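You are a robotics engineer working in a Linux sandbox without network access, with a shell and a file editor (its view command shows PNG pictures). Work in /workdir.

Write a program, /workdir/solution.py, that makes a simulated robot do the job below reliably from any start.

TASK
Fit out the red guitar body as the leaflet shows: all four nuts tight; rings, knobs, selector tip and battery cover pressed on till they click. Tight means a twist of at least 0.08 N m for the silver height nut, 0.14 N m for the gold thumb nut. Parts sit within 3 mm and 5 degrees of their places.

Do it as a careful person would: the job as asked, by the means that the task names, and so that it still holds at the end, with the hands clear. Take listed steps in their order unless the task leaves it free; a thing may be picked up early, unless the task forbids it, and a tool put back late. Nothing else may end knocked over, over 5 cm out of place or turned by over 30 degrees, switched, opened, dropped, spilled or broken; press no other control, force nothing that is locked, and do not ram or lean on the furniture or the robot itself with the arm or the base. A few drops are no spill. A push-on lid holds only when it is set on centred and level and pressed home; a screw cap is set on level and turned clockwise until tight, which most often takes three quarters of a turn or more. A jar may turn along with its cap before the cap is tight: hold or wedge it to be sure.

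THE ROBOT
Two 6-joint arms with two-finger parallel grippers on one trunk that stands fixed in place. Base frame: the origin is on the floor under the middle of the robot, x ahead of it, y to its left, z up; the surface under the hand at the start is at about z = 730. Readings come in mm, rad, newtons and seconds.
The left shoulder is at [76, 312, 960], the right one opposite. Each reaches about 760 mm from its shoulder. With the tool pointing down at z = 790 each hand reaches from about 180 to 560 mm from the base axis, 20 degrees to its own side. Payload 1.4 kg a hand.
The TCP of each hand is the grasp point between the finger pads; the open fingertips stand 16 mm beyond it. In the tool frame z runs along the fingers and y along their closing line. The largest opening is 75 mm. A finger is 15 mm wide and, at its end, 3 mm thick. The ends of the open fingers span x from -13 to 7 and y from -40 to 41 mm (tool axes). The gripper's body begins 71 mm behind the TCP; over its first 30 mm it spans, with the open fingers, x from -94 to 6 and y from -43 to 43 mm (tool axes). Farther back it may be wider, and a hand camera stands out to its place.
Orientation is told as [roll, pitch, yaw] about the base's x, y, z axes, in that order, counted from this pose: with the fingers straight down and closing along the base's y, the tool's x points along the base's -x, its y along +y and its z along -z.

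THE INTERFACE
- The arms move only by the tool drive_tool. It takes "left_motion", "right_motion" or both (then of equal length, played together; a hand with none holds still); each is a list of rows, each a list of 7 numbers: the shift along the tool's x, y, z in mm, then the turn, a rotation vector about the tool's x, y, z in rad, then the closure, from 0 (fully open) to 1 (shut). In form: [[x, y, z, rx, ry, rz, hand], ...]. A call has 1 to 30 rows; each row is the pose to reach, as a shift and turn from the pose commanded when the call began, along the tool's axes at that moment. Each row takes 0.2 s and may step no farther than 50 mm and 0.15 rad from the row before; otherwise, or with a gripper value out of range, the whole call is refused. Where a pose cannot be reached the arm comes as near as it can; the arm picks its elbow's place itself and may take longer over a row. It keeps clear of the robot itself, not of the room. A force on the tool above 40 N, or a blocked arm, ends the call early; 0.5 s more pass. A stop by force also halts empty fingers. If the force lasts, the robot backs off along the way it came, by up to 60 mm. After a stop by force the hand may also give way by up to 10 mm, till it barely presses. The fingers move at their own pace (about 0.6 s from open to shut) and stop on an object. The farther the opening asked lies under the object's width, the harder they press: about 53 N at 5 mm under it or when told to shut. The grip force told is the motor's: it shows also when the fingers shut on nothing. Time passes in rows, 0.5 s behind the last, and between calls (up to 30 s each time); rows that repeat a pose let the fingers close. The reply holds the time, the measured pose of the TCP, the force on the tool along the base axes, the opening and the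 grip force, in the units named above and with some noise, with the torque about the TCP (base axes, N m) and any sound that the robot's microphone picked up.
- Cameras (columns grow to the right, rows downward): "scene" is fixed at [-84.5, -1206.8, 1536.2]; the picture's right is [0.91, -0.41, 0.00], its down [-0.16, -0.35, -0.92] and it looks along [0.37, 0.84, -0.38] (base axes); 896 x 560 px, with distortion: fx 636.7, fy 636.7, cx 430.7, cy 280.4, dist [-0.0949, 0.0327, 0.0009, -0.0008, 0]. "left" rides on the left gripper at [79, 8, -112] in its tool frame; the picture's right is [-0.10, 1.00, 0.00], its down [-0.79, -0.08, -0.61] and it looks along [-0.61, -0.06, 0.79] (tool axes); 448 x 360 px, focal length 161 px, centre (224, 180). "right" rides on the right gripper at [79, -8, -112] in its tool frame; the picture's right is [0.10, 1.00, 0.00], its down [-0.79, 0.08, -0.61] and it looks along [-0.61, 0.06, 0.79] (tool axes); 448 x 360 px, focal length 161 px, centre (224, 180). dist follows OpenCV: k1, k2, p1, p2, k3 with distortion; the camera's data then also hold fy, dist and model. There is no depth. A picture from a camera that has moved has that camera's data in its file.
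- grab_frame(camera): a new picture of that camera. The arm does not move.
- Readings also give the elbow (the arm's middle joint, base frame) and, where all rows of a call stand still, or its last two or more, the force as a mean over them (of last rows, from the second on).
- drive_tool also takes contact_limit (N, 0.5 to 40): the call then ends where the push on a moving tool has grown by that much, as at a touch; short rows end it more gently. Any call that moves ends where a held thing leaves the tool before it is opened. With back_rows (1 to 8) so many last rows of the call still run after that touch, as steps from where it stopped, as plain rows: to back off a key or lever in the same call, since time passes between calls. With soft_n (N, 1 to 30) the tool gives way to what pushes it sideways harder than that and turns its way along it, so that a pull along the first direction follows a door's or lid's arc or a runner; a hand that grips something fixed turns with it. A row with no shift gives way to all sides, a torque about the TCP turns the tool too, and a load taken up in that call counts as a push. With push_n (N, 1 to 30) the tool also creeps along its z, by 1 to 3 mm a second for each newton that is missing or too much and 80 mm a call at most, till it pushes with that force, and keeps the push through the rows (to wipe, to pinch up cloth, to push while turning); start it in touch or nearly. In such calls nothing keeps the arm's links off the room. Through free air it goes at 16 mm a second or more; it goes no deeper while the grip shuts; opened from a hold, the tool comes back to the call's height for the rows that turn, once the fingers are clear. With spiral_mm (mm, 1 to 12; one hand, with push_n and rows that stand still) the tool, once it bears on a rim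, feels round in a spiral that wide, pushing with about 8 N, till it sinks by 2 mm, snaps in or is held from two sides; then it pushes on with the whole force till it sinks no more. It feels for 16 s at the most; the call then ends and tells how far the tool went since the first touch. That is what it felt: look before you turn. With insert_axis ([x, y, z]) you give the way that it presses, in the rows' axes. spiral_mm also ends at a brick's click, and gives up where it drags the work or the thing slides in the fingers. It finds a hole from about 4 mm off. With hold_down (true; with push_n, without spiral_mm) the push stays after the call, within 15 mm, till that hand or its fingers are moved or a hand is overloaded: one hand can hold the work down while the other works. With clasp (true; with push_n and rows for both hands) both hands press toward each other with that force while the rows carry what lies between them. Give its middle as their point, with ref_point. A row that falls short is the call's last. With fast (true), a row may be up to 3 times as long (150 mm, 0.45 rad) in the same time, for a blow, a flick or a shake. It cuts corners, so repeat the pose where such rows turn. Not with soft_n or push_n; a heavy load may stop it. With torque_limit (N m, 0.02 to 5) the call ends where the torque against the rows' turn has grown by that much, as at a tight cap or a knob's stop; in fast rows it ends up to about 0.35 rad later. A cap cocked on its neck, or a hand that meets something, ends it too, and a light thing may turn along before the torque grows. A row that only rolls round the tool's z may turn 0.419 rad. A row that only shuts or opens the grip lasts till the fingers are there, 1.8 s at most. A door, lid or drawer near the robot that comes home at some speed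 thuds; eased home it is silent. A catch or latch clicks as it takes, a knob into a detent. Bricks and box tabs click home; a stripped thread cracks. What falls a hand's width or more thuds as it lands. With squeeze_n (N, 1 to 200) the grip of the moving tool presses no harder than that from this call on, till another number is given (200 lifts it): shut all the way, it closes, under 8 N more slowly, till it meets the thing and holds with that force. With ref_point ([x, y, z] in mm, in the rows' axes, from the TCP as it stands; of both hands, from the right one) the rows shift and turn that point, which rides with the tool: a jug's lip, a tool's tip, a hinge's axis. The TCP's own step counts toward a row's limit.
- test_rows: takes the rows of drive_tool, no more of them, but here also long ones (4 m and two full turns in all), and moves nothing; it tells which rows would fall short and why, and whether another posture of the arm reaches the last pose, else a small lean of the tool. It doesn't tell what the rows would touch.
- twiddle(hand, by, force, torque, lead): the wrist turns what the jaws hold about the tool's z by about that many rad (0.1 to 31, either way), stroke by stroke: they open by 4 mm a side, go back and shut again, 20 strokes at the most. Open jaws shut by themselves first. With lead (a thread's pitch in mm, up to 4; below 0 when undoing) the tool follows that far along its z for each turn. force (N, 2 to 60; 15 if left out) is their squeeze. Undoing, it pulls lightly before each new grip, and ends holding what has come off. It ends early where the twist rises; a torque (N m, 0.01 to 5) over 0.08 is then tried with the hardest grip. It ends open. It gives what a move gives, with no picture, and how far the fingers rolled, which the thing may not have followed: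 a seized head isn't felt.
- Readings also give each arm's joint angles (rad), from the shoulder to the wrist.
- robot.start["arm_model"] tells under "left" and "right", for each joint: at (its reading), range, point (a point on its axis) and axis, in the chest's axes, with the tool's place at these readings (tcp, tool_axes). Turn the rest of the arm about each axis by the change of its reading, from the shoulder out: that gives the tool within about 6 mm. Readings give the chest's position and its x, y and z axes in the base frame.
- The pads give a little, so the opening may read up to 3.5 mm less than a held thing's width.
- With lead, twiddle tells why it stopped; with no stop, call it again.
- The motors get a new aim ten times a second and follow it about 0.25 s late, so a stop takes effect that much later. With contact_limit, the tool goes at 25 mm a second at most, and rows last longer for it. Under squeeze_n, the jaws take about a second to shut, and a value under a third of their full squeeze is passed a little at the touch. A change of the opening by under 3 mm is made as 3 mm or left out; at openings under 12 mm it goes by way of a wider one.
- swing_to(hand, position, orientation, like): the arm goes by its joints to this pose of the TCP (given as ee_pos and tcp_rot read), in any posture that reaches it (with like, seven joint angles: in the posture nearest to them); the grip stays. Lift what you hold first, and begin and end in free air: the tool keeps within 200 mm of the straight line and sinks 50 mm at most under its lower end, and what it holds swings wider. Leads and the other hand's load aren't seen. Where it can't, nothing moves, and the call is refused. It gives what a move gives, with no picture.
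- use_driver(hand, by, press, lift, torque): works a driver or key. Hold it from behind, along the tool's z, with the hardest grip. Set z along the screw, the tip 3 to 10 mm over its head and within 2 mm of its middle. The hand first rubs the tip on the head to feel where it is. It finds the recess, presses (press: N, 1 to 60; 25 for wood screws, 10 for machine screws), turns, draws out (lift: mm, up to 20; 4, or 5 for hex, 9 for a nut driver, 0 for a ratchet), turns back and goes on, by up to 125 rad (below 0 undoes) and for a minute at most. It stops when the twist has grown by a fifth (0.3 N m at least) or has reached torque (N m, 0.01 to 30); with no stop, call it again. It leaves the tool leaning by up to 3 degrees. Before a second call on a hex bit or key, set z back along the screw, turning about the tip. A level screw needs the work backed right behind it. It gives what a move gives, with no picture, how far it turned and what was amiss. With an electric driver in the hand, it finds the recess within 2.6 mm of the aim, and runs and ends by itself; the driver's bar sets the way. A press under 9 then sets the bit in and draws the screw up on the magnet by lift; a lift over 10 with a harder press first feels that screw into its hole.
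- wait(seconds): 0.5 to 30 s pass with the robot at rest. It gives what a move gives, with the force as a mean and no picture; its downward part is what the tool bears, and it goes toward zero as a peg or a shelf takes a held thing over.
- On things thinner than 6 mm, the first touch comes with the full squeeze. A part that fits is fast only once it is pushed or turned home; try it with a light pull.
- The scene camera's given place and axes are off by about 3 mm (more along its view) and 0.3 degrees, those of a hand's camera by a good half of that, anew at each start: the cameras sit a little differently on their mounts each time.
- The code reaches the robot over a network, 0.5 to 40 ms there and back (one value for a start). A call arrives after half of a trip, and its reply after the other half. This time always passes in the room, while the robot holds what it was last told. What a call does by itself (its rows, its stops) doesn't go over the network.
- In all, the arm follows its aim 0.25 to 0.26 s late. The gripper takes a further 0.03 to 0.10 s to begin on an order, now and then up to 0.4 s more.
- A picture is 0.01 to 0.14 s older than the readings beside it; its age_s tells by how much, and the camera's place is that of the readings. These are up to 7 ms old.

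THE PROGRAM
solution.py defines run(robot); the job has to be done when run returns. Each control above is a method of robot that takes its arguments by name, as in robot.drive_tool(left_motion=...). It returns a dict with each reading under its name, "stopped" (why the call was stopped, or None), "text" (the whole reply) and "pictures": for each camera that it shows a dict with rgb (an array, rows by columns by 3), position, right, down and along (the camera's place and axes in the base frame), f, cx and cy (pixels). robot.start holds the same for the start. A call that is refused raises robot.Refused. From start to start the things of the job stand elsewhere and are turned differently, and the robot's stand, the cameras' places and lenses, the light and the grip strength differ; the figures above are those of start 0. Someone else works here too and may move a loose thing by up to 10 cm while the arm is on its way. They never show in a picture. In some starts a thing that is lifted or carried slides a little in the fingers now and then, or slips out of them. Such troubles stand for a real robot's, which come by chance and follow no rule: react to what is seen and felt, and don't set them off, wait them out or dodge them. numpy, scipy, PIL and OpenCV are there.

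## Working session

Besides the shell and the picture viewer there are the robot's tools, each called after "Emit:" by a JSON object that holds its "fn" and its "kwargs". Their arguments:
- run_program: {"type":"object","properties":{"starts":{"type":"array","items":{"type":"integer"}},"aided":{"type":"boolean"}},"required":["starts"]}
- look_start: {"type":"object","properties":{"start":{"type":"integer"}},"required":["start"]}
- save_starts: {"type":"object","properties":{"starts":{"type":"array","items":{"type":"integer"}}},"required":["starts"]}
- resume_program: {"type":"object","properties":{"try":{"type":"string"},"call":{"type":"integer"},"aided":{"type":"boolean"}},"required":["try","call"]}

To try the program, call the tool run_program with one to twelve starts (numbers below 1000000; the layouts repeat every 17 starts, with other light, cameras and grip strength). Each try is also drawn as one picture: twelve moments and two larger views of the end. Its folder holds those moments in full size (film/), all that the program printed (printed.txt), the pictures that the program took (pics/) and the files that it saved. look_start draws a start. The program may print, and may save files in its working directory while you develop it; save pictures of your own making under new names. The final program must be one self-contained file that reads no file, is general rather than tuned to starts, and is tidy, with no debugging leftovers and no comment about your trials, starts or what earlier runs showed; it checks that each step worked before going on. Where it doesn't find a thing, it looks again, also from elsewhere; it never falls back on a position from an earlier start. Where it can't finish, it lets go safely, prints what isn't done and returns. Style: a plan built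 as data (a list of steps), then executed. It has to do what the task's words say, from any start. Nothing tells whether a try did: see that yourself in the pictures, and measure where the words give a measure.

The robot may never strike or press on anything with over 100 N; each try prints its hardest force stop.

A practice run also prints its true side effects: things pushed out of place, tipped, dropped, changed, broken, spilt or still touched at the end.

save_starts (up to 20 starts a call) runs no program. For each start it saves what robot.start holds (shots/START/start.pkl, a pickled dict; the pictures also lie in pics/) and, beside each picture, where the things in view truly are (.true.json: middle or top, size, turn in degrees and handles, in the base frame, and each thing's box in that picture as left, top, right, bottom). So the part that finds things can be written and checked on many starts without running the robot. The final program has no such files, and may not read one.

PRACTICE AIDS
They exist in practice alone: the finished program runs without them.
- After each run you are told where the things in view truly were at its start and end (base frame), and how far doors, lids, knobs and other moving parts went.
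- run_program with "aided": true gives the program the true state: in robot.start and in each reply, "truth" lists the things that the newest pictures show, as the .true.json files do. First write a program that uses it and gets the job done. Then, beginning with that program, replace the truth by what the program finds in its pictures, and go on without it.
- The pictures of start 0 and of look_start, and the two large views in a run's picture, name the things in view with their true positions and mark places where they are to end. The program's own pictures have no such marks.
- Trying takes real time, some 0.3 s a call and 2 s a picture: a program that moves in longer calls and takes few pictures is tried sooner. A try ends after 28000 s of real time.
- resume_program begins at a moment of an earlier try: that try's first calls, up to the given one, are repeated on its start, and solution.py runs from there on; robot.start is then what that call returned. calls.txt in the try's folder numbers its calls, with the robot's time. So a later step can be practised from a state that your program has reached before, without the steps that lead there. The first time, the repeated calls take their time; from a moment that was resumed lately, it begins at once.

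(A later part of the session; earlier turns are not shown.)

```bash
cd /workdir; sed -n 1,300p dev/70_act.py
```

```text
# ---------------------------------------------------------------- handling the parts

HOVER = 42.0  # how far over a grasp the hand takes its last look
NUT_TURNS = 6  # from the first thread to the stop
FREE_TWIST = 0.17  # about the most (N m) that the joints' friction adds to the twist that is read
OFFSETS = np.stack(np.meshgrid(*[np.arange(-8, 8.1, 0.25)] * 2), -1)  # by which a load may miss its hole
SIDE_VIEWS = ((-30, 0, 230, 0.3, 0.9, 0), (-60, 0, 210, 0.1, 1.5, 0.3), (0, -30, 210, 0.6, 0.4, -0.3),
              (-40, 0, 200, 0, -0.5, 0.3), (-30, 0, 220, 0.4, -1.4, -0.1), (-60, -20, 190, 0.7, -0.3, 0.1))
SURVEY = ((0, -190), (220, -140), (430, -140), (430, 90), (240, 90), (60, 140))  # mirrored for the left hand


class Bench:
    """The two hands, what is known of the parts, and the skills to handle them."""

    def __init__(self, robot):
        self.hands = [Hand(robot, side) for side in ("left", "right")]
        self.parts, self.busy, self.chart, self.bare = [], None, None, Ground([])
        self.body_marks = {name: (shape, np.eye(4)) for name, shape in {**POCKETS, "posts": POSTS}.items()}
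        self.trying, self.failed = None, []  # tool poses
        self.doubts = []  # the kinds and places that a close look did not bear out
        self.set_down = []  # the poses in which plain parts were left on the board

    @property
    def clicks(self):
        return sum(hand.clicks for hand in self.hands)

    def ground(self, part):
        """Everything but this part and what else it may have been taken for."""
        def same(other):
            near = np.linalg.norm(other.place - part.place) < 0.6 * (other.kind.girth + part.kind.girth)
            return other is part or near and not other.fitted and (other.kind is RING) == (part.kind is RING)

        return Ground([other for other in self.parts if not same(other)], self.failed)

    def loosen(self, board, body):
        for hand in self.hands:
            hand.geometry.loosen(board, body)

    def use(self, hand):
        """Get the other hand out of the way."""
        if self.busy not in (None, hand):
            self.busy.travel(PARKED, 0)
        self.busy = hand

    # Looking

    def screens(self):
        return FIXTURES + [(part.kind.shape, part.pose) for part in self.parts if part.fitted]

    def marks(self, body=np.eye(4)):
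        return [(shape, body @ T) for shape, T in self.body_marks.values()]

    def look(self, hand):
        """A picture that puts the hand into the frame of the board."""
        view, geometry, screens = hand.look(), hand.geometry, self.screens()
        body = learn_from(hand, view, self.marks(), screens, on_body=True)
        learn_from(hand, view, BOARD_MARKS, screens)
        marks = BOARD_MARKS + ([] if body is None else self.marks(geometry.marks(True)))
        result = fit([view], marks, np.eye(4), geometry.doubt(hand.q, hand.lag), (3, 2), screens=screens)
        if result.score > 0.5 and result.amount > 20:
            hand.align(view, result.pose)
        return view

    def look_at_body(self, hand):
        """A picture that puts the hand into the frame of the body, which may just have been pushed."""
        self.loosen(0, 0.7)
        view, geometry, screens = hand.look(), hand.geometry, self.screens()
        body, expected = learn_from(hand, view, self.marks(), screens, on_body=True), geometry.marks(True)
        cov = geometry.doubt(hand.q, hand.lag, on_body=True) + BODY_PLAY
        hand.align(view, expected if body is None else fit([view], self.marks(), body, cov, (3, 2), expected, screens).pose)
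        return view

    def watch(self, hand, keep=None):
        """Look, and bring the list of the loose parts, but for one to keep, in line with what is seen."""
        view = self.look(hand)
        self.chart.add(view, self.screens())
        earlier, self.parts = self.parts, [part for part in self.parts if part.fitted or part is keep]
        for kind in KINDS:
            taken = [part.place for part in self.parts if part.kind is kind]
            spare = min(2, sum(other is kind for other, _ in self.doubts))
            for spot in self.chart.spots(kind, taken, kind.count - len(taken) + spare):
                same = [part for part in earlier if part.kind is kind and part not in self.parts
                        and np.linalg.norm((part.place - spot)[:2]) < 14 + 0.3 * kind.radius]
                part = same[0] if same else Part(kind, resting(kind, np.eye(3), spot))
                distance = np.linalg.norm(view.eye - spot)
                if distance < min(0.75 * part.seen_at, 330) and view.shows(spot[None] + 7 * Z, 12)[0]:
                    part.pose, part.seen_at = self.right_way(kind, locate(kind, [view], self.bare, spot, False)), distance
                self.parts.append(part)
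        return view

    def face(self, hand, target, distance, *angles, floor=SAFE_Z):
        """Turn a hand's camera on a spot; False if the arm can't."""
        goal = hand.reachable_gaze(np.array(target, float), distance, *angles, floor=floor)
        if goal is not None:
            self.use(hand)
            hand.opening = FULL_OPENING
            hand.travel(goal, 4)
        return goal is not None

    def watch_spot(self, hand, *how, **options):
        return self.watch(hand) if self.face(hand, *how, **options) else None

    def survey(self, hand, turn=0.0):
        for x, y in SURVEY:
            self.watch_spot(hand, (-hand.chain.mirror * x, y, BOARD_Z - BODY_Z), 240, 0.1, turn)

    def start_up(self):
        """Let each arm learn where it truly is over the body, and find the parts."""
        for hand in sorted(self.hands, key=lambda hand: hand.q[0]):
            hand.travel(PARKED, 0)
        for hand in self.hands:
            self.use(hand)
            hand.relax()
            hand.geometry.fit_mount([hand.robot.start["pictures"][hand.side]], FULL_OPENING)
            find_body(hand, BOARD_MARKS + self.marks())
            hand.ground, self.chart = self.bare, self.chart or Chart(self.bare, hand.geometry.body)
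            for x, y, *how in SIDE_VIEWS:
                self.watch_spot(hand, (x, y, 0), *how)
            self.survey(hand)

    def nearest_hand(self, place):
        return min(self.hands, key=lambda hand: np.linalg.norm(place - hand.shoulder) - 60 * (hand is self.busy))

    def find(self, kind, near=None):
        """A loose part of this kind; if none is known, the bench is searched again from other sides."""
        def doubts(part):
            return sum(other is kind and np.linalg.norm(place - part.place) < 30 for other, place in self.doubts)

        for turn in (0.9, -0.9, 0.0, None):
            loose = [part for part in self.parts if part.kind is kind and not part.fitted and doubts(part) < 4]
            if loose:
                return min(loose, key=lambda part: doubts(part) + (0 if near is None else min(np.linalg.norm(part.place - near) / 60, 1.5)))
            if turn is not None:
                say(f"  searching for the {kind.name}")
                self.chart.weight *= 0.1
                self.doubts = []
                for hand in sorted(self.hands, key=lambda hand: hand is not self.busy):
                    self.watch_spot(hand, (-40, 0, 0), 220, 0.1, turn)
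                    self.survey(hand, turn)
        raise Trouble(f"no {kind.name} was found")

    def right_way(self, kind, pose):
        """A plain part is taken to lie as it was set down; else to be upright, or to have toppled off a step."""
        place, axis = pose[:3, 3], pose[:3, 2]
        top = axis[2] + 0.02 * (self.bare.height((place - 25 * axis)[:2]) - self.bare.height((place + 25 * axis)[:2]))
        top += sum(4 * T[:3, 2] @ axis for T in self.set_down if np.linalg.norm(T[:3, 3] - place) < 45)
        return pose @ OVER if kind.plain and top < 0 else pose

    def examine(self, part, views, ground):
        """Find a loose part's pose in these views; False unless they all show it there."""
        kind = part.kind
        pose = self.right_way(kind, locate(kind, views, ground, part.place))
        likeness = np.array([Likeness(kind, [view], pose[:3, 3]).of(pose) for view in views])
        edges = np.array([fit([view], kind.shape, pose, spread(0.5, 0.01), (2,)).score for view in views])
        shown = ((likeness > max(0.15, 0.3 * likeness.max())) | (edges > 0.5)).all()
        shown &= (likeness + 2 * np.maximum(edges - 0.6, 0)).max() > 0.15
        note(tag="examine", kind=kind.name, spot=part.place.copy(), pose=pose, shown=shown, views=[(view.n, view.pose, view.tool) for view in views], parts=[(other.kind.name, other.pose) for other in self.parts if other.fitted])
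        part.pose, part.seen_at = (pose, 0) if shown else (part.pose, 200)
        say(f"  seen {likeness.round(2).tolist()} {edges.round(2).tolist()} {pose[:3, 3]} T{np.degrees(angle(pose[:3, 2], Z)):.0f} {against_truth(self.busy, Part(kind, pose))}")
        return shown

    # Taking and setting down

    def sight(self, step, goal, near, move_cost):
        """Look at a loose part from aside and from over it; gives the part and the move that takes it."""
        kind, hand, blocked = step.kind, None, 0
        for turn in (0.8, -0.8, 0.0) * 3:
            part = self.find(kind, near)
            if hand is None or np.linalg.norm(part.place - near) > 60:
                hand = self.nearest_hand(part.place)
            near, move = part.place, None
            views = [self.watch_spot(hand, near, 175, 0.0, turn, floor=near[2] + 45)]
            if views[0] is None:
                self.chart.forget(kind, near, kind.radius + 20)
                self.parts.remove(part)
            for _ in range(4):
                ground, planned = self.ground(part), part.pose
                if part not in self.parts:
                    break
                if not self.examine(part, views[-3:], ground):
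                    if len(views) == 1 or not self.examine(part, views[-1:], ground):
                        self.doubts.append((kind, near))
                        break
                    del views[:-1]
                pose = kind.nearest(part.pose, planned)
                if move and apart(pose, planned, 25) < 2.5:
                    move.tool = pose @ inv(planned) @ move.tool
                    return part, move
                earlier, move = move, plan_move(self.hands, ground, part, step, goal, hand, move_cost)
                if move is None:
                    blocked += 1
                    if blocked % 2 == 0:
                        near = self.slide(part)
                    break
                if move.hand is not hand:
                    hand = move.hand
                    break
                if earlier and apart(earlier.tool, move.tool) < 20:
                    return part, move
                hand.opening, self.trying = ground.opening(hand.geometry, move.tool, move.width), move.tool
                hand.travel(raised(move.tool, HOVER), 3)
                views.append(self.watch(hand, part))
        raise Trouble(f"no way was found to take the {kind.name}")

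    def touch(self, hand, tool, look):
        """Set shut fingers on a thing."""
        self.use(hand)
        hand.opening, self.trying = 0.0, tool
        hand.travel(raised(tool, HOVER), 3)
        look(hand)
        hand.settle(raised(tool, 12), 1.5)
        hand.glide(tool)

    def slide(self, part):
        """Draw a part that can't be taken where it lies over the bench; gives where it should be then."""
        plan = plan_slide(self.hands, self.ground(part), part)
        if plan is None:
            raise Trouble(f"there is no room to take the {part.kind.name}")
        shift, hand, tool = plan
        say(f"  slide by {shift} {hand.side} tilt {np.degrees(angle(tool[:3, 2], -Z)):.0f}")
        self.touch(hand, tool, self.look)
        for share in np.linspace(0, 1, int(np.linalg.norm(shift) / 40) + 2):
            miss = hand.glide(frame(share * shift) @ tool, 4 * (0.5 * unit(share * shift) - Z), shake=())
            say(f"    miss {miss[:3]} {reading(hand)}")
        hand.rise(HOVER)
        self.chart.forget(part.kind, part.place, part.kind.radius + 25)
        self.parts.remove(part)
        self.watch_spot(hand, part.place + shift, 230)
        return part.place + shift

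    def pick(self, part, move):
        hand, self.trying = move.hand, move.tool
        hand.opening = self.ground(part).opening(hand.geometry, move.tool, move.width)
        miss = hand.come_down(move.tool, 20, 1.5)
        say(f"  {hand.side} tilt {np.degrees(angle(move.tool[:3, 2], -Z)):.0f} final {move.final} opening {hand.opening:.0f} miss {miss[:3]}")
        if np.linalg.norm(miss) > 4:
            raise Trouble(f"the fingers did not get round the {part.kind.name}")
        hand.grip(0, squeeze_n=200)
        say(f"  width {hand.width} of {move.width}")
        if not -3.6 < hand.width - move.width < 2.5 or hand.width < 1:
            raise Trouble(f"the {part.kind.name} did not lie between the fingers as planned")
        hand.load, hand.hold = part, inv(move.tool) @ part.pose
        hand.hold[::2, 3] = (inv(hand.pose) @ part.pose)[::2, 3]
        hand.grasp = hand.hold
        self.set_down = [T for T in self.set_down if np.linalg.norm(T[:3, 3] - part.place) > 45]
        self.chart.forget(part.kind, part.place, part.kind.radius + 25)
        hand.rise(35)
        self.trying = None
        self.refit_load(hand, self.look(hand))

    def refit_load(self, hand, view):
        """Bring the hold up to date with a picture; gives how far the load has moved in the fingers."""
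        part, start, R = hand.load, view.tool @ hand.hold, view.tool[:3, :3]
        sight = unit(start[:3, 3] - view.eye)
        cov = in_axes(R, spread([1.2, 0.5, 1.2], [0.01, 0.02, 0.015]))
        cov[:3, :3] -= 0.9 * np.outer(cov[:3, :3] @ sight, cov[:3, :3] @ sight) / (sight @ cov[:3, :3] @ sight)
        result = fit([view], part.kind.shape, start, cov, (4, 3, 2), view.tool @ hand.grasp)
        likeness, steps = Likeness(part.kind, [view], start[:3, 3]), RANDOM.normal(size=(300, 2))
        slid = evolve(likeness, Rotation.from_rotvec(steps[:, :1] * 0.15 * R[:, 1]).as_matrix() @ start[:3, :3],
                      start[:3, 3] + steps[:, 1:] * 4 * Z, 1.5 * Z, 0.06 * R[:, 1], (1.2, 1.2, 0.5, 0.5, 0.5), along=True)
        other = fit([view], part.kind.shape, slid, cov, (2, 2))
        gain = likeness.of(other.pose) - likeness.of(result.pose)
        if gain > 0.15 and other.score > result.score + 0.08 and other.found > 1.2 * result.found:
            result, hand.grasp = other, inv(view.tool) @ other.pose
        moved = apart(start, result.pose, part.kind.radius)
        note(tag="load", twist=twist_to(hand.hold, inv(view.tool) @ result.pose), score=result.score, pose=result.pose, view=view.pose, kind=part.kind.name)
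        if result.score > 0.3:
            hand.hold = inv(view.tool) @ result.pose
        part.pose = view.tool @ hand.hold
        say(f"    load {result.score:.2f} found {result.found:.0f}/{other.found:.0f} value {likeness.of(result.pose):.2f} gain {gain:.2f} moved {moved:.1f} {against_truth(hand, part)}")
        return moved

    def put(self, hand, target, drop=4):
        """Set the load down on the bench, aslant if it has to be and will fall upright."""
        part = hand.load
        kind, ground = part.kind, self.ground(part)
        spot = np.r_[target[:2, 3], ground.height(target[:2, 3])]
        slants = np.linspace(-1, 1, 17) * kind.topple * (target[2, 2] > 0.9)
        turns = [target @ alike @ frame(R=rot(slant * hand.hold[1, :3])) for slant in slants for alike in kind.alike]
        tools = np.array([resting(kind, T[:3, :3], spot) for T in turns]) @ inv(hand.hold)
        cost, lift = pose_costs(hand, ground, tools, hand.width, drop, spare=0.02)
        cost += 5 * np.abs(slants).repeat(len(kind.alike))
        if not np.isfinite(cost.min()):
            raise Trouble(f"the {kind.name} can't be set down in this hold")
        tool = raised(tools[cost.argmin()], lift[cost.argmin()])
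        self.trying = tool
        hand.travel(raised(tool, 28), 1)
        hand.settle(raised(tool, 14), 2.5)
        miss = hand.glide(tool)
        say(f"  put at {spot} tilt {np.degrees(angle(tool[:3, 2], -Z)):.0f} slant {np.degrees(slants[cost.argmin() // len(kind.alike)]):.0f} lift {lift[cost.argmin()]:.1f} miss {miss[:3]}")
        if miss[2] > 6:
            hand.rise(HOVER)
            raise Trouble(f"something was in the way of setting the {kind.name} down")
        part.pose, part.seen_at, self.trying = resting(kind, target[:3, :3], spot), np.inf, None
        self.let_go(hand)
        self.set_down += [part.pose] * kind.plain
        self.chart.expect(part)
        hand.rise(HOVER)
```

```bash
cd /workdir; sed -n 300,600p dev/70_act.py
```

```text
        hand.rise(HOVER)
        self.watch(hand)
        return spot

    def let_go(self, hand):
        part, hand.load = hand.load, None
        for opening in (hand.width + 5, self.ground(part).opening(hand.geometry, hand.pose, hand.width + 1)):
            hand.grip(opening)

    def fetch(self, step, goal):
        """Take a part in a hold in which it can be fitted, setting it down between holds if need be; gives the hand."""
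        near = None
        for moves in range(7):
            part, move = self.sight(step, goal, near, MOVE_COST * (1 + moves))
            self.pick(part, move)
            if move.final:
                return move.hand
            near = self.put(move.hand, move.target)
        raise Trouble(f"no good hold of the {step.kind.name} was found")

    def recover(self):
        """After a trouble, rise clear, and set a part that is still held down on the bench."""
        hand = self.busy
        hand.relax()
        self.loosen(1.5, 1.5)
        if hand.load and hand.width < 1:
            say("  lost the load")
            self.parts.remove(hand.load)
            hand.load = None
        elif self.trying is not None:
            self.failed.append(self.trying)
        place, self.trying = hand.pose[:3, 3], None
        if hand.load is None and hand.opening == 0:
            hand.grip(hand.width + 2 * LEAST_ROOM, squeeze_n=200)
        with contextlib.suppress(Trouble):
            hand.rise(max(-hand.headroom(hand.pose), 5))
        if hand.load is None:
            self.watch_spot(hand, [*place[:2], BOARD_Z - BODY_Z], 230)
            return
        self.refit_load(hand, self.look(hand))
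        kind = hand.load.kind
        targets = self.ground(hand.load).rests(kind, hand.geometry.body, kind.lies)
        targets = sorted(targets, key=lambda T: np.linalg.norm(T[:3, 3] - place) - 300 * T[2, 2])
        for drop, target in itertools.product((4, 15), targets):
            with contextlib.suppress(Trouble):
                if hand.load:
                    self.put(hand, target, drop)

    # Fitting

    def refit_base(self, hand, view, part):
        cov = spread([1.0, 1.0, 0.3], [0.003, 0.003, 0.02]) + hand.geometry.doubt(hand.q, hand.lag, part.place)
        result = fit([view], part.kind.shape, part.pose, cov, (3, 2, 2), screens=self.screens())
        note(tag="fit", score=result.score, pose=result.pose, view=view.pose, kind=part.kind.name)
        say(f"    base {result.score:.2f} {result.pose[:3, 3]}")
        return result.pose if result.score > 0.4 else part.pose

    def insert(self, hand, step, base):
        """Bring the load over its place and dab it on the rim, each time where the hole most likely is, till it sinks in."""
        part = hand.load
        tools = step.goal(base) @ part.kind.placings @ inv(hand.hold)
        cost, lift = pose_costs(hand, self.ground(part), tools, hand.width, step.drop + 1, spare=0.02)
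        if not np.isfinite(cost.min()):
            raise Trouble(f"the {part.kind.name} can't be brought to its place in this hold")
        tool, lift = tools[cost.argmin()], lift[cost.argmin()]
        goal, self.trying = tool @ hand.hold, tool
        say(f"  fitting at tilt {np.degrees(angle(tool[:3, 2], -Z)):.0f} lift {lift:.1f}")

        def aim():
            view = self.look_at_body(hand)
            moved = self.refit_load(hand, view)
            shift = self.refit_base(hand, view, base) @ inv(base.pose) if base else np.eye(4)
            return frame(apply(shift, goal[:3, 3]), levelled(shift, 0)[:3, :3] @ goal[:3, :3]) @ inv(hand.hold), moved

        top, enough, jams, clicks = step.entry, min(0.6 * step.entry, 5.0), 0, self.clicks
        shallow = top < 6  # such a part is known to be in only by its click, or against the rim's height as it was felt
        hand.travel(raised(tool, top + 24), 3)
        hand.settle(raised(aim()[0], top + 11), 2)
        belief = fresh = hole_chances(unit(goal[:3, 3] - apply(tool, hand.geometry.mount[:3, 3])))
        for attempt in range(22):
            tool, moved = aim()
            belief = fresh if moved > 2.5 else belief
            feeling = shallow and not step.clicks and attempt == 0
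            offset = 4.5 * unit(tool[:2, 1]) if feeling else OFFSETS.reshape(-1, 2)[cv2.GaussianBlur(belief, (0, 0), 3).argmax()]
            landed, now = self.dab(hand, tool, offset, top)
            say(f"  dab {attempt} aim {offset} top {top:.1f} landed {landed} now {now}")
            entered = now[2] < top - enough and np.linalg.norm(now[:2]) < 9 and not feeling
            if entered and part.kind.plain:
                hand.wiggle()
                say(f"    then {hand.pose[2, 3] - tool[2, 3]:.1f}")
                if hand.pose[2, 3] - tool[2, 3] < min(top - step.entry - step.thread / 2, -1):
                    self.reject(hand, hand.hold)
            if step.clicks and self.clicks == clicks and (entered or shallow):
                hand.press(step.clicks)
            if self.clicks > clicks:
                return
            jams += entered and not (shallow and step.clicks)
            if entered and not step.clicks and (self.sink(hand, tool, lift) or jams > 1):
                return
            belief = belief * (1 - 0.6 * np.exp(-(((OFFSETS - landed[:2]) ** 2).sum(-1) / 1.2 ** 2) ** 2))
            top = now[2] if feeling else max(top, min(now[2], top + 2))
            hand.glide(raised(hand.pose, tool[2, 3] + top + 9 - hand.pose[2, 3]), shake=())
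            if jams > 4:
                break
        raise Trouble(f"the {part.kind.name} did not go in")

    def reject(self, hand, hold):
        """Give up a nut that has slid past its thread: it is held upside down."""
        hand.hold = hand.grasp = hold @ OVER
        hand.load.fitted, hand.load.turned, self.trying = False, 0.0, None
        raise Trouble(f"the {hand.load.kind.name} found no thread that way up")

    def dab(self, hand, tool, offset, top):
        """Come down on one spot and stir; gives where the tool landed and where it got to, from its goal."""
        hand.settle(hand.over(frame(tool[:3, 3] + [*offset, top], tool[:3, :3]), 8), 1.0)
        clicks = self.clicks
        hand.dip(hand.pose[2, 3] - tool[2, 3] - top + 5)
        landed = now = twist_to(tool, hand.pose)[:3]
        for _ in range(4):
            if now[2] < top - 6 or self.clicks > clicks:
                break
            hand.wiggle()
            before, now = now, twist_to(tool, hand.pose)[:3]
            if before[2] - now[2] < 0.7:
                break
        return landed, now

    def sink(self, hand, tool, lift):
        """Lower a load that has entered its hole, as far as the fingers can follow; False if it sticks."""
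        goal = frame([*hand.pose[:2, 3], tool[2, 3] + lift], tool[:3, :3])
        left = hand.glide(raised(goal, -1.5))[2] - 1.5 if hand.pose[2, 3] > goal[2, 3] + 2 else 0
        for force in (2, 4, 6, 8):
            say(f"  sink left {left:.1f} {reading(hand)}")
            if left < 1.5:
                break
            hand.wiggle(force, 4)
            left = hand.pose[2, 3] - goal[2, 3]
        return left < 4

    def place(self, step):
        """Fetch a part, put it in its place, press it on if it is to click, and let go; gives the part."""
        base = next((part for part in self.parts if part.fitted and part.kind is step.on), None)
        hand = self.fetch(step, step.goal(base))
        self.doubts = []
        part, clicks = hand.load, self.clicks
        try:
            self.insert(hand, step, base)
        except Trouble:
            if not step.clicks or self.clicks <= clicks:
                raise
        part.pose = step.goal(base) if step.kind.round else step.kind.nearest(step.goal(base), hand.pose @ hand.hold)
        part.seat, part.fitted, self.trying = frame(step.seat), True, None
        self.let_go(hand)
        hand.rise(HOVER)
        return part

    def inspect(self, part, home):
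        """Where a part truly sits that should be at home, from one view or, in doubt, from more; None if it is not there."""
        hand, kind, views = self.busy, part.kind, []
        for turn in (None, 1.2, -1.2):
            if turn is None or self.face(hand, home[:3, 3], 150, 0.2, turn):
                views.append(self.look_at_body(hand))
                seated = fit(views, kind.shape, home, spread([1, 1, 0.5], [0.005, 0.005, 0.02]), (3, 2, 2), home, self.screens())
                others = [fit(views, kind.shape, raised(home, high), spread([1, 1, 4], [0.05, 0.05, 0.02]), (3, 2, 2), home,
                              self.screens()) for high in (3, 7, 12)]
                other = max(others, key=lambda result: result.found)
                best = other if other.score > seated.score + 0.1 and other.found > 1.15 * seated.found else seated
                note(tag="fit", score=best.score, pose=best.pose, view=views[-1].pose, kind=kind.name)
                say(f"  inspect {seated.score:.2f}/{other.score:.2f} found {seated.found:.0f}/{other.found:.0f} like {Likeness(kind, views, home[:3, 3]).of(best.pose):.2f} off {twist_to(home, best.pose) * [1, 1, 1, 57, 57, 57]} {truth_only(hand, part)}")
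                if best.score > 0.4 and sits(kind, best.pose, home):
                    break
        return best.pose if best.score > 0.4 or Likeness(kind, views, home[:3, 3]).of(best.pose) > 0 else None

    def poke(self, part, side):
        """Press on a part's top, toward this side, with shut fingers."""
        point = top_of(part, side)
        _, hand, tool = plan_touch(self.hands, self.ground(part), point)
        if hand is not None:
            say(f"  poke at {point} {hand.side} tilt {np.degrees(angle(tool[:3, 2], -Z)):.0f}")
            self.touch(hand, tool, self.look_at_body)
            hand.wiggle(5, 2)
            say(f"    felt {hand.pose[2, 3] - tool[2, 3]:.1f}")
            hand.rise(HOVER)
            hand.grip(40)

    def make_sure(self, part, step):
        """See that a part that has not clicked sits in its place; if not, help it down, or give it up as loose."""
        home = part.pose
        for side in (0 * X, X, -X, None):
            pose = home if step.clicks or part.turned else self.inspect(part, home)
            if pose is not None and sits(part.kind, pose, home):
                if step.covers:
                    part.pose = levelled(pose, home[2, 3])
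                    self.body_marks[step.covers] = (part.kind.shape, part.pose)
                return
            if pose is None or side is None:
                break
            uphill = unit(-pose[:3, 2] * [1, 1, 0] + 0.05 * side) * (pose[2, 2] < 0.997 or side.any())
            part.pose = pose
            try:
                self.poke(part, 0.6 * part.kind.radius * uphill)
            finally:
                part.pose = home
        self.parts.remove(part)
        raise Trouble(f"the {part.kind.name} did not come to sit in its place")

    def tighten(self, nut, step):
        """Screw a nut down, stroke by stroke, till it resists with more than its twist in two grips running."""
        plan = plan_stroke(self.hands, self.ground(nut), nut)
        if plan is None:
            raise Trouble(f"no way was found to turn the {nut.kind.name}")
        hand, tool, arc = plan
        centre, width, whole = nut.seat[:3, 3], nut.kind.pinches[0].width, 2 * np.pi * NUT_TURNS
        self.use(hand)
        hand.opening, self.trying = width + 2 * NUT_ROOM, tool
        hand.travel(raised(tool, HOVER), 3)
        say(f"  strokes {hand.side} tilt {np.degrees(angle(tool[:3, 2], -Z)):.0f} turn {np.degrees(arc):.0f}")
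        nut.turned, firm_grips = min(nut.turned, whole), 0
        for stroke in range(int(1.3 * whole / arc) + 4):
            if stroke % 3 == 0 or nut.turned > whole - 0.5:
                self.look_at_body(hand)
            high = step.thread * max(0, 1 - (nut.turned + arc / 2) / whole)
            start, nut.pose = raised(tool, high), raised(nut.seat, high)
            miss = hand.come_down(start, 13, 1.8)
            if np.linalg.norm(miss) > 5:
                raise Trouble(f"the fingers did not get round the {nut.kind.name}")
            hand.grip(0, squeeze_n=200)
            say(f"    miss {miss} w {hand.width} {truth_only(hand, nut)}")
            if abs(hand.width - width + 1.3) > 2.6:
                raise Trouble(f"the {nut.kind.name} was not between the fingers")
            made, firm = self.stroke(hand, nut, start, arc, step.twist, firm_grips)
            firm_grips = firm_grips + 1 if firm else 0
            hand.grip(width + 2 * NUT_ROOM)
            end = about(centre, -made) @ raised(start, 18)
            hand.glide(end, shake=(), step=8)
            if firm_grips >= (2 if nut.turned > 0.97 * whole else 4):
                hand.rise(HOVER - 18)
                self.loosen(1.0, 2.0)
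                nut.pose, self.trying = nut.seat, None
                pose = None if nut.turned > 0.97 * whole else self.inspect(nut, nut.seat)
                if pose is None or pose[2, 3] < centre[2] + 2.5:
                    return
                raise Trouble(f"the {nut.kind.name} stuck before it was down")
            hand.circle(end, centre, made)
        if nut.kind.plain:
            self.tug(hand, nut, tool)
        raise Trouble(f"the {nut.kind.name} did not come tight")

    def tug(self, hand, nut, tool):
        """Pull lightly on a nut that turns freely, and reject it if it comes up."""
        hand.come_down(tool, 13, 1.8)
        opening = hand.opening
        hand.grip(0)
        hold, low = inv(hand.pose) @ nut.seat, hand.pose[2, 3]
        hand.rise(12)
        say(f"  tug {hand.pose[2, 3] - low:.1f} w {hand.width}")
        if hand.pose[2, 3] > low + 7 and hand.width > nut.kind.girth:
            hand.load = nut
            self.reject(hand, hold)
        hand.relax()
        hand.grip(opening)

    def stroke(self, hand, nut, start, arc, twist, wary):
        """Turn a gripped nut, in small steps near its stop; gives how far, and whether it resisted with the twist."""
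        centre, width, made = nut.seat[:3, 3], hand.width, 0.0
        limit = np.percentile(nut.twists + 5 * [FREE_TWIST], 85) + twist + 0.06
        while made < arc - 0.1 and abs(hand.width - width) < 2:
            free = 2 * np.pi * NUT_TURNS - 1.0 - nut.turned
            slipping = abs(hand.width - width) > 0.6
            piece = min(0.2 if wary or slipping else np.clip(free, 0.2, 1.4), arc - made)
            felt = hand.circle(about(centre, -made) @ start, centre, -piece, 2.0)
            made, nut.turned = made + piece, nut.turned + piece
            say(f"    turned {nut.turned / 2 / np.pi:.2f} twist {felt:.2f} of {limit:.2f} w {hand.width} off {twist_to(about(centre, -made) @ start, hand.pose) * [1, 1, 1, 57, 57, 57]}")
            if felt > limit:
                return made, True
            if free > 1.4:
                nut.twists.append(felt)
        return made, False


def hole_chances(sight):
    """How likely each offset is to meet a hole; pictures are least sure along their line of sight."""
    def bell(across, along):
        cov = across ** 2 * np.eye(2) + along ** 2 * np.outer(sight[:2], sight[:2])
        return np.exp(-0.5 * (OFFSETS @ np.linalg.inv(cov) * OFFSETS).sum(-1))

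    return bell(1.1, 1.2) + 0.06 * bell(2.5, 2.5) + 0.25 * bell(0.9, 5.5)


def sits(kind, pose, home):
    miss = twist_to(home, pose)
    return np.linalg.norm(miss[:3] * [0.7, 0.7, 1]) < 2.8 and np.linalg.norm(miss[3:]) < max(0.07, 2.2 / kind.radius)
```

```bash
cd /workdir; cat dev/45_hand.py; cat exp/rec.py exp/full.py
```

```text
# ---------------------------------------------------------------- driving a hand

SAFE_Z = 56.0  # over the body's top face, nothing of the job stands this high
PARKED = np.array([-0.75, 0.05, 1.75, 1.35, 1.57, 0.0])
SHAKE = np.array([1, 1, -1, 1, 1, 1])  # the joints swing so that they move the tool little
MILD = np.repeat([1.15, -1.05, 0.92, -0.8], 2)  # a shake's rows, in shares of the joints' friction
THOROUGH = np.repeat([1.35, -1.24, 1.13, -1.02, 0.91, -0.8], 2)
MOST_STRAIN = np.array([0.21, 0.125])  # how far (rad) the shoulder and the wrist can be strained before they stall
HAND_CORNERS = np.array([[x, y, z] for x, z in ((7, 16), (-6, 16), (-94, -71), (100, -100)) for y in (-40, 40)], float)


class Trouble(Exception):
    """A step did not go as it should."""


class Hand:
    """One arm with its gripper and camera. Poses are the true ones, in the guitar body's frame."""

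    def __init__(self, robot, side):
        self.robot, self.side = robot, side
        self.geometry = Geometry(robot.start, side)
        self.chain = self.geometry.chain
        self.opening, self.load = FULL_OPENING, None
        self.hold = self.grasp = None  # the load's pose in the tool's frame: as last seen, and as it was taken
        self.clicks, self.ground = 0, None
        self.bias = np.eye(4)  # what the last picture added to the pose that the geometry gives
        self.take(robot.start)
        self.aim, self.trim, self.backlash = self.q, np.zeros(6), 0.0

    def take(self, reply):
        self.reply = reply
        self.q = self.chain.inverse(read_pose(reply, self.side))
        self.width = reply[self.side + "_width"]
        self.listen(reply)

    def listen(self, reply):
        heard = str(reply.get("heard"))
        self.clicks += ("snap" in heard or "click" in heard) - ("pop" in heard)
        note(tag="text", text=extra(reply.get("text", "")))

    @property
    def lag(self):
        """How far each joint trails its command; for the first, to which side its play is taken up."""
        return np.r_[self.backlash, (self.aim - self.q)[1:]]

    @property
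    def lead(self):
        """What has to be added to the joints' commands so that they rest where they should."""
        return self.trim - DROOP * self.chain.gravity(self.q) / STIFFNESS

    @property
    def pose(self):
        return self.bias @ self.geometry.tool(self.q, self.lag)

    @property
    def shoulder(self):
        return apply(inv(self.geometry.body), self.chain.shoulder)

    def joints(self, goal):
        """The joint angles for a pose; at the end of the arm's reach the tool leans a little to get there."""
        axis = unit(cross(goal[:3, 3] - self.shoulder, Z))
        for lean in np.arange(0, 0.3, 0.005):
            q = self.geometry.joints(inv(self.bias) @ nudge(goal, np.r_[0, 0, 0, lean * axis]))
            if q[2] > 0.49 and self.chain.room(q) > -0.1:
                return np.clip(q, self.chain.low + 0.035, self.chain.high - 0.035)
        raise Trouble("a pose was out of reach")

    def play(self, path, **options):
        """Run through these joint angles, one a row. False if the robot stopped on the way."""
        closure = 1 - self.opening / FULL_OPENING
        for i in range(0, len(path), 24):
            back = inv(self.chain.forward(self.aim))
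            steps = [back @ self.chain.forward(q) for q in path[i:i + 24]]
            rows = [[*T[:3, 3].tolist(), *rotvec(T[:3, :3]).tolist(), closure] for T in steps]
            self.take(self.robot.drive_tool(**{self.side + "_motion": rows}, **options))
            self.aim = path[i + len(rows) - 1]
            self.backlash = np.interp(self.aim[0] - self.q[0], [-0.005, -0.003, 0.003, 0.005], [-0.006, 0, 0, 0.006])
            if self.reply["stopped"] or "out of reach" in self.reply["text"]:
                self.relax()
                return False
        return True

    def relax(self):
        """Command the pose that the hand is in, so that it presses on nothing."""
        self.aim, side = self.q, self.side
        with contextlib.suppress(self.robot.Refused):
            self.take(self.robot.swing_to(hand=side, position=self.reply[side + "_ee_pos"],
                                          orientation=self.reply[side + "_tcp_rot"],
                                          like=self.reply[side + "_joint angles"]))

    def grip(self, opening, **options):
        self.opening = float(np.clip(opening, 0, FULL_OPENING))
        return self.play([self.aim], **options)

    def paced(self, path, step=40.0, turn=0.11):
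        """Commands that lead along a path of joint angles in spite of the friction, with a gentle start and end."""
        path = np.array([self.q, *path])
        poses = [self.chain.forward(q) for q in path]
        moves = np.array([twist_to(a, b) for a, b in zip(poses, poses[1:])])
        cost = np.maximum(np.linalg.norm(moves[:, :3], axis=1) / step, np.linalg.norm(moves[:, 3:], axis=1) / turn)
        done = np.r_[0, np.cumsum(cost + 1e-6)]
        n = int(np.ceil(done[-1])) + 1
        share = np.cumsum(np.minimum(np.minimum(np.arange(n) + 0.5, n - 0.5 - np.arange(n)), 1))
        rows = np.array([np.interp(np.r_[0, share] / share[-1] * done[-1], done, column) for column in path.T]).T
        return [q + self.lead + self.chain.friction(q) * np.clip(move / 0.01, -1, 1)
                for q, move in zip(rows[1:], np.diff(rows, axis=0))]

    def line(self, start, goal, n=6):
        twist = twist_to(start, goal)
        return [self.joints(nudge(start, twist * t)) for t in np.linspace(0, 1, n + 1)[1:]]

    def lowest(self, T):
        points = HAND_CORNERS if self.load is None else np.vstack([HAND_CORNERS, apply(self.hold, self.load.kind.corners)])
        return apply(T, points)[:, 2].min()

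    def headroom(self, T, floor=SAFE_Z):
        """How far the hand at this pose stays over a floor and over the things that stand fixed on the bench."""
        above = self.ground.clearance(self.geometry, T[None], self.opening)[1, 0] if self.ground else np.inf
        return min(self.lowest(T) - floor, above)

    def travel(self, goal, rest=2):
        """Go through free air, high over the work; the goal is a pose or joint angles."""
        far = goal.ndim == 1 or np.linalg.norm(twist_to(self.pose, goal) * [1, 1, 0, 60, 60, 60]) > 30
        if far:
            self.bias = np.eye(4)
        end, path = goal if goal.ndim == 1 else self.joints(goal), []
        for q in np.linspace(self.q, end, 13 * far):
            T = self.geometry.tool(q)
            with contextlib.suppress(Trouble):
                path.append(q if self.headroom(T) > 0 else self.joints(raised(T, -self.headroom(T))))
        if not self.play(self.in_rows(self.paced(path + [end]) + [end + self.lead] * rest)):
            raise Trouble("the arm was stopped on its way")
        if far and rest:
            self.relax()

    def rise(self, height):
        self.glide(raised(self.pose, height), shake=(), step=8)

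    def glide(self, goal, force=None, shake=MILD, step=5.0):
        """Go straight to a pose, leading each joint by its friction, and shake the joints to rest on it; gives the miss."""
        start = self.pose
        way = twist_to(start, goal)
        n = int(max(np.linalg.norm(way[:3]) / step, np.linalg.norm(way[3:]) / 0.06)) + 1
        line = np.array([self.q, *self.line(start, goal, n)])
        friction = self.chain.friction(line[-1])
        path = list(line[1:] + friction * np.clip(np.diff(line, axis=0) * n / 0.002, -1, 1))
        path += [line[-1] + share * SHAKE * friction for share in (*shake, 0)] if len(shake) else path[-1:] * 2
        if not self.play(self.in_rows(np.array(path) + self.lead + (0 if force is None else self.strain(force)))):
            raise Trouble("the hand was stopped")
        return twist_to(goal, self.pose)

    def settle(self, goal, within=0.8):
        """Come to rest on a pose in free air, learning what the joints fall short by."""
        for slack in (1, 1.15, 1.3, 1.5, 2):
            miss = self.glide(goal, shake=THOROUGH, step=10)
            limit = 0.5 * self.chain.friction(self.q)
            self.trim = np.clip(self.trim + 0.2 * (self.joints(goal) - self.q), -limit, limit)
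            if np.linalg.norm(miss[:3] * [1, 1, 0.4]) < slack * within:
                break

    def come_down(self, goal, height, within):
        """Go down to a pose from over it, anew if the hand misses it; gives the miss."""
        for attempt in range(4):
            if attempt or np.linalg.norm(twist_to(goal, self.pose) * [1, 1, 0, 40, 40, 40]) > 2 * within:
                self.settle(raised(goal, height), within)
            miss = self.glide(goal)[:3]
            if np.linalg.norm(miss) > within + 0.5:
                miss = self.glide(goal, shake=1.15 * MILD)[:3]
            if np.linalg.norm(miss) < within + 1.5:
                break
        return miss

    def rates(self):
        """How the TCP moves with each joint."""
        return self.geometry.body[:3, :3].T @ self.chain.jacobian(self.q)[:3]

    def dip(self, depth):
        """Go down (or up) a little by the shoulder alone, which alone keeps its line in spite of the friction."""
        turn, aim = -depth / self.rates()[2, 1], self.aim.copy()
        aim[1] = (self.q + self.lead + np.sign(turn) * self.chain.friction(self.q))[1]
        if not self.play([aim + share * turn * np.eye(6)[1] for share in np.linspace(0, 1, int(abs(depth) / 2.5) + 2)]):
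            raise Trouble("the hand was stopped")

    def over(self, goal, height):
        """The pose from which a dip by this height ends on the goal."""
        way = self.rates()[:, 1]
        return frame(goal[:3, 3] + way * height / way[2], goal[:3, :3])

    def circle(self, start, centre, turn, force=0.0):
        """Turn the tool about the upright line through the centre; gives the twist that it is left with."""
        n = int(abs(turn) / 0.11) + 1
        line = np.array([self.joints(about(centre, t) @ start) for t in np.linspace(0, turn, n + 1)])
        friction = np.array([self.chain.friction(q) for q in line])
        path = line + friction * np.clip(np.gradient(line, axis=0) * n / abs(turn) / 0.04, -1, 1) + self.lead
        if force:
            path += [self.strain(-force * Z, apply(inv(start), centre), q) for q in line]
        if not self.play(self.in_rows([*path, path[-1]])):
            raise Trouble("the hand was stopped in a turn")
        return self.reply[self.side + "_wrist_torque"][2]

    def wiggle(self, force=2.0, size=3.0, rows=12):
        """Push down with the shoulder and the elbow, and stir the wrist so that the load slides into a hole."""
        strain, friction = self.strain(-force * Z), self.chain.friction(self.q)
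        aim = self.q + self.lead + strain + friction * np.sign(strain) * [0, 1, 0, 0, 0, 0]
        turns = np.arange(rows) * np.pi / 2.5
        stir = size * np.sin(np.linspace(0.5, np.pi, rows))[:, None] ** 0.5 * 0.8 * friction
        stir *= np.c_[np.zeros((rows, 3)), np.cos(turns), np.sin(turns), 0.7 * np.cos(1.6 * turns)]
        self.play(self.in_rows(aim + stir))

    def strain(self, force, point=None, q=None):
        """How far each joint's command has to lead so that a point of the tool pushes with this force."""
        q = self.q if q is None else q
        point = point if point is not None else np.zeros(3) if self.load is None else self.hold[:3, 3]
        jacobian = self.chain.jacobian(q, apply(self.chain.forward(q), point))[:3]
        return jacobian.T @ (self.geometry.body[:3, :3] @ force) / (1000 * STIFFNESS)

    def pushing(self, force, point):
        """The strain for a downward push, which leans toward the forearm as far as the weak wrist needs it."""
        straight, aside = self.strain(-force * Z, point), np.array([self.strain(way, point) for way in (X, Y)])
        excess = straight[3:5] - np.clip(straight[3:5], -MOST_STRAIN[1], MOST_STRAIN[1])
        strain = straight - np.linalg.solve(aside[:, 3:5].T, excess) @ aside
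        return strain * min(1, MOST_STRAIN[0] / np.abs(strain[:3]).max())

    def press(self, most, point=None):
        """Push down harder and harder, up to this force or till there is a click, and ease off."""
        rest, last, clicks = self.q + self.lead, self.pushing(2, point), self.clicks
        for force in np.arange(14, most + 1, 6):
            strain = self.pushing(force, point)
            if not self.play(self.in_rows([*(rest + np.linspace(last, strain, 5)[1:]), rest + strain, rest + strain])):
                say(f"    press {force} stopped {last_stop()}")
                return
            last = strain
            say(f"    press {force} {reading(self)} strain {strain * 100}")
            if self.clicks > clicks:
                break
        self.play(self.in_rows(rest + np.linspace(last, self.pushing(2, point), 6)[1:]))
        say(f"    eased {reading(self)}")

    def in_rows(self, path):
        """The path, with steps that are too long for a row cut up."""
        rows, last = [], self.aim
        for q in path:
            move = twist_to(self.chain.forward(last), self.chain.forward(q))
            n = int(max(np.linalg.norm(move[:3]) / 42, np.linalg.norm(move[3:]) / 0.13)) + 1
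            rows += list(np.linspace(last, q, n + 1)[1:])
            last = q
        return rows

    def look(self):
        reply = self.robot.grab_frame(camera=self.side)
        picture = reply["pictures"][self.side]
        self.listen(reply)
        self.bias = np.eye(4)
        T = self.pose
        pieces = hand_pieces(self.width) + ([(self.load.kind.shape, self.hold)] if self.load else [])
        view = View(picture, T @ self.geometry.mount, [(shape, T @ local) for shape, local in pieces])
        view.tool = T
        note(tag="view", view=view)
        return view

    def align(self, view, marks):
        """Put the hand and its picture into the frame of marks that were seen at this pose."""
        self.bias = inv(marks)
        view.move(self.bias)

    def gaze(self, target, distance, tilt, turn=0.0, lean=0.0):
        """The tool pose from which the camera sees the target clear of the fingers."""
        out = target - self.shoulder
        R = rot(np.arctan2(out[1], out[0]) * Z) @ rot(lean * X) @ rot(-tilt * Y) @ rot(turn * Z) @ DOWN
        return frame(target - R @ (self.geometry.mount[:3, 3] + distance * unit(np.array([-0.17, 0, 1]))), R)

    def reachable_gaze(self, target, distance, tilt=0.0, turn=0.0, lean=0.0, floor=SAFE_Z):
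        """The gaze nearest to the one asked that the arm can take, or None."""
        for more in (0, 0.15, -0.15, 0.3, -0.3, 0.45, 0.6, 0.75, 0.9):
            for farther in (0, 25, 50, 80):
                T = self.gaze(target, distance + farther, tilt + more, turn, lean)
                if self.chain.room(self.geometry.rough_joints(T)) > 0.08 and self.headroom(T, floor) > 0:
                    return T
        return None


import pickle, time, traceback, collections
LOG = collections.deque(maxlen=40); SEEN = {}; OUT = []
np.set_printoptions(suppress=True, precision=1, linewidth=200)
class TimeUp(BaseException): pass
def record(entry):
    if not OUT: OUT.append(open('log.pkl', 'wb'))
    LOG.append(entry); pickle.dump(entry, OUT[0])
class Rec:
    "records every call"
    def __init__(s, robot):
        s.r, s.start, s.Refused, s.n, s.truth, s.t = robot, robot.start, robot.Refused, 0, robot.start.get('truth'), 0
        record(dict(call='start', start=robot.start))
    def __getattr__(s, name):
        def call(**kw):
            if time.time() - T0 > CAP: raise TimeUp
            rep = getattr(s.r, name)(**kw); s.n += 1; s.t = rep.get('t', s.t)
            if rep.get('truth'): s.truth = rep['truth']
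            keep = dict(rep)
            if name == 'grab_frame':
                for t in rep.get('truth') or []: SEEN[(t['name'], tuple(np.round(np.array(t['centre']) / 8)))] = t
            else: keep.pop('truth', None)
            if keep.get('pictures'): keep['pictures'] = {c: {**p, 'rgb': cv2.imencode('.png', np.ascontiguousarray(p['rgb']), [cv2.IMWRITE_PNG_COMPRESSION, 1])[1]} for c, p in keep['pictures'].items()}
            record(dict(n=s.n, call=name, args=kw, reply=keep))
            return rep
        return call
def note(**kw):
    if kw.get('tag') == 'text':
        if 'heard' in kw['text']: say('    ' + kw['text'][kw['text'].index('heard'):][:60])
    elif kw.get('tag') == 'view': kw['view'].n = BENCH[0].hands[0].robot.n
    else: record(dict(call='note', **kw))
def dump(robot, hands):
    record(dict(call='geo', geo={h.side: {k: v for k, v in h.geometry.__dict__.items() if k != 'chain'} for h in hands})); OUT[0].flush()
CAP = 4200; T0 = time.time(); real_run = run; BENCH = []
_init = Bench.__init__
def _new(self, robot): _init(self, robot); BENCH.append(self)
Bench.__init__ = _new
NAMES = {'black guitar pickup': BLACK_PICKUP, 'silver guitar pickup': SILVER_PICKUP, 'silver guitar bridge': BRIDGE, 'gold tailpiece': TAILPIECE, 'silver control plate': PLATE, 'pickup selector': SELECTOR, 'blue preamp battery': BATTERY, 'cream pickup ring': RING, 'silver height nut': HEIGHT_NUT, 'gold thumb nut': THUMB_NUT, 'black control knob': KNOB, 'orange selector tip': TIP, 'black battery cover': COVER}
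def say(text): open('say.txt', 'a').write(text + '\n'); note(tag='say', text=text)
def extra(text): return ' | '.join(l for l in text.split('\n') if not l.startswith(('left_', 'right_', 'chest', 'head', 't:', 'left joints', 'right joints', 'truth')))[:300]
def reading(hand):
    r = hand.reply; s = hand.side
    return 'z %.1f F %s w %.1f' % (hand.pose[2, 3], r[s + '_ft_force'], hand.width)
def _true(hand, part):
    b = hand.geometry.body; B = frame([1.35, .9, 0]) @ inv(frame([467 + 50 * round((b[0, 3] - 467) / 50), 42 + 50 * round((b[1, 3] - 42) / 50), 778], rot(-np.pi / 2 * Z)))
    ts = [(apply(B, t['centre']), t) for t in hand.robot.truth or [] if NAMES.get(t['name']) is part.kind]
    return min(ts, key=lambda a: np.linalg.norm(a[0] - part.place)) if ts else (None, None)
def against_truth(hand, part):
    p, t = _true(hand, part)
    return '' if t is None else 'err %s trueT %s' % (part.place - p, t.get('tilt'))
def truth_only(hand, part):
    if not hand.robot.start.get('truth'): return ''
    p, t = _true(hand, part)
    return '' if t is None else 'true %s yaw %s T %s' % (p, t['yaw'], t.get('tilt'))
def known_parts(bench):
    seen = SEEN; dump(None, bench.hands)
    h = bench.hands[0]; keep = h.robot.truth; h.robot.truth = list(seen.values()); out = []
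    for p in bench.parts:
        q, t = _true(h, p)
        if t is not None and np.linalg.norm(q - p.place) > 8: out.append('%s off %.0f' % (p.kind.name, np.linalg.norm(q - p.place)))
    h.robot.truth = keep
    return 'body %s known %d %s' % (h.geometry.body[:2, 3], len(bench.parts), out)
def run(robot):
    robot = Rec(robot)
    try: real_run(robot)
    except Exception: say(traceback.format_exc()); print('CRASH')
    except TimeUp: say('TIME UP'); print('TIME UP')
    say('end t %.0f call %d real %.0f cpu %.0f' % (robot.t, robot.n, time.time() - T0, time.process_time()))
    dump(robot, BENCH[0].hands)
def last_stroke():
    e = [e for e in LOG if e['call'] == 'drive_tool'][-1]; r = e['reply']; side = 'left' if 'left_motion' in e['args'] else 'right'
    return 'Tz %s F %s' % (r[side + '_wrist_torque'][2], r[side + '_ft_force'])
def last_stop():
    for e in list(LOG)[::-1][:14]:
        if e['call'] == 'drive_tool' and (e['reply']['stopped'] or 'out of reach' in e['reply']['text']): return extra(e['reply']['text'])
    return ''
FAILED, BUGS = [], []
_do_step = do_step
def do_step(bench, step):
    robot = bench.hands[0].robot
    say(f"{step.kind.name} t {robot.t:.0f} call {robot.n} real {time.time() - T0:.0f} cpu {time.process_time():.0f}"); dump(robot, bench.hands)
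    if step.on in FAILED: return
    try: return _do_step(bench, step)
    except Trouble as error: say(f'  FAILED {error}'); print('FAILED', step.kind.name)
    except Exception:
        say('  BUG ' + traceback.format_exc()[-700:]); print('BUG', step.kind.name); BUGS.append(1)
        if len(BUGS) > 1: raise
        with contextlib.suppress(Trouble): bench.recover()
    FAILED.append(step.kind)
```

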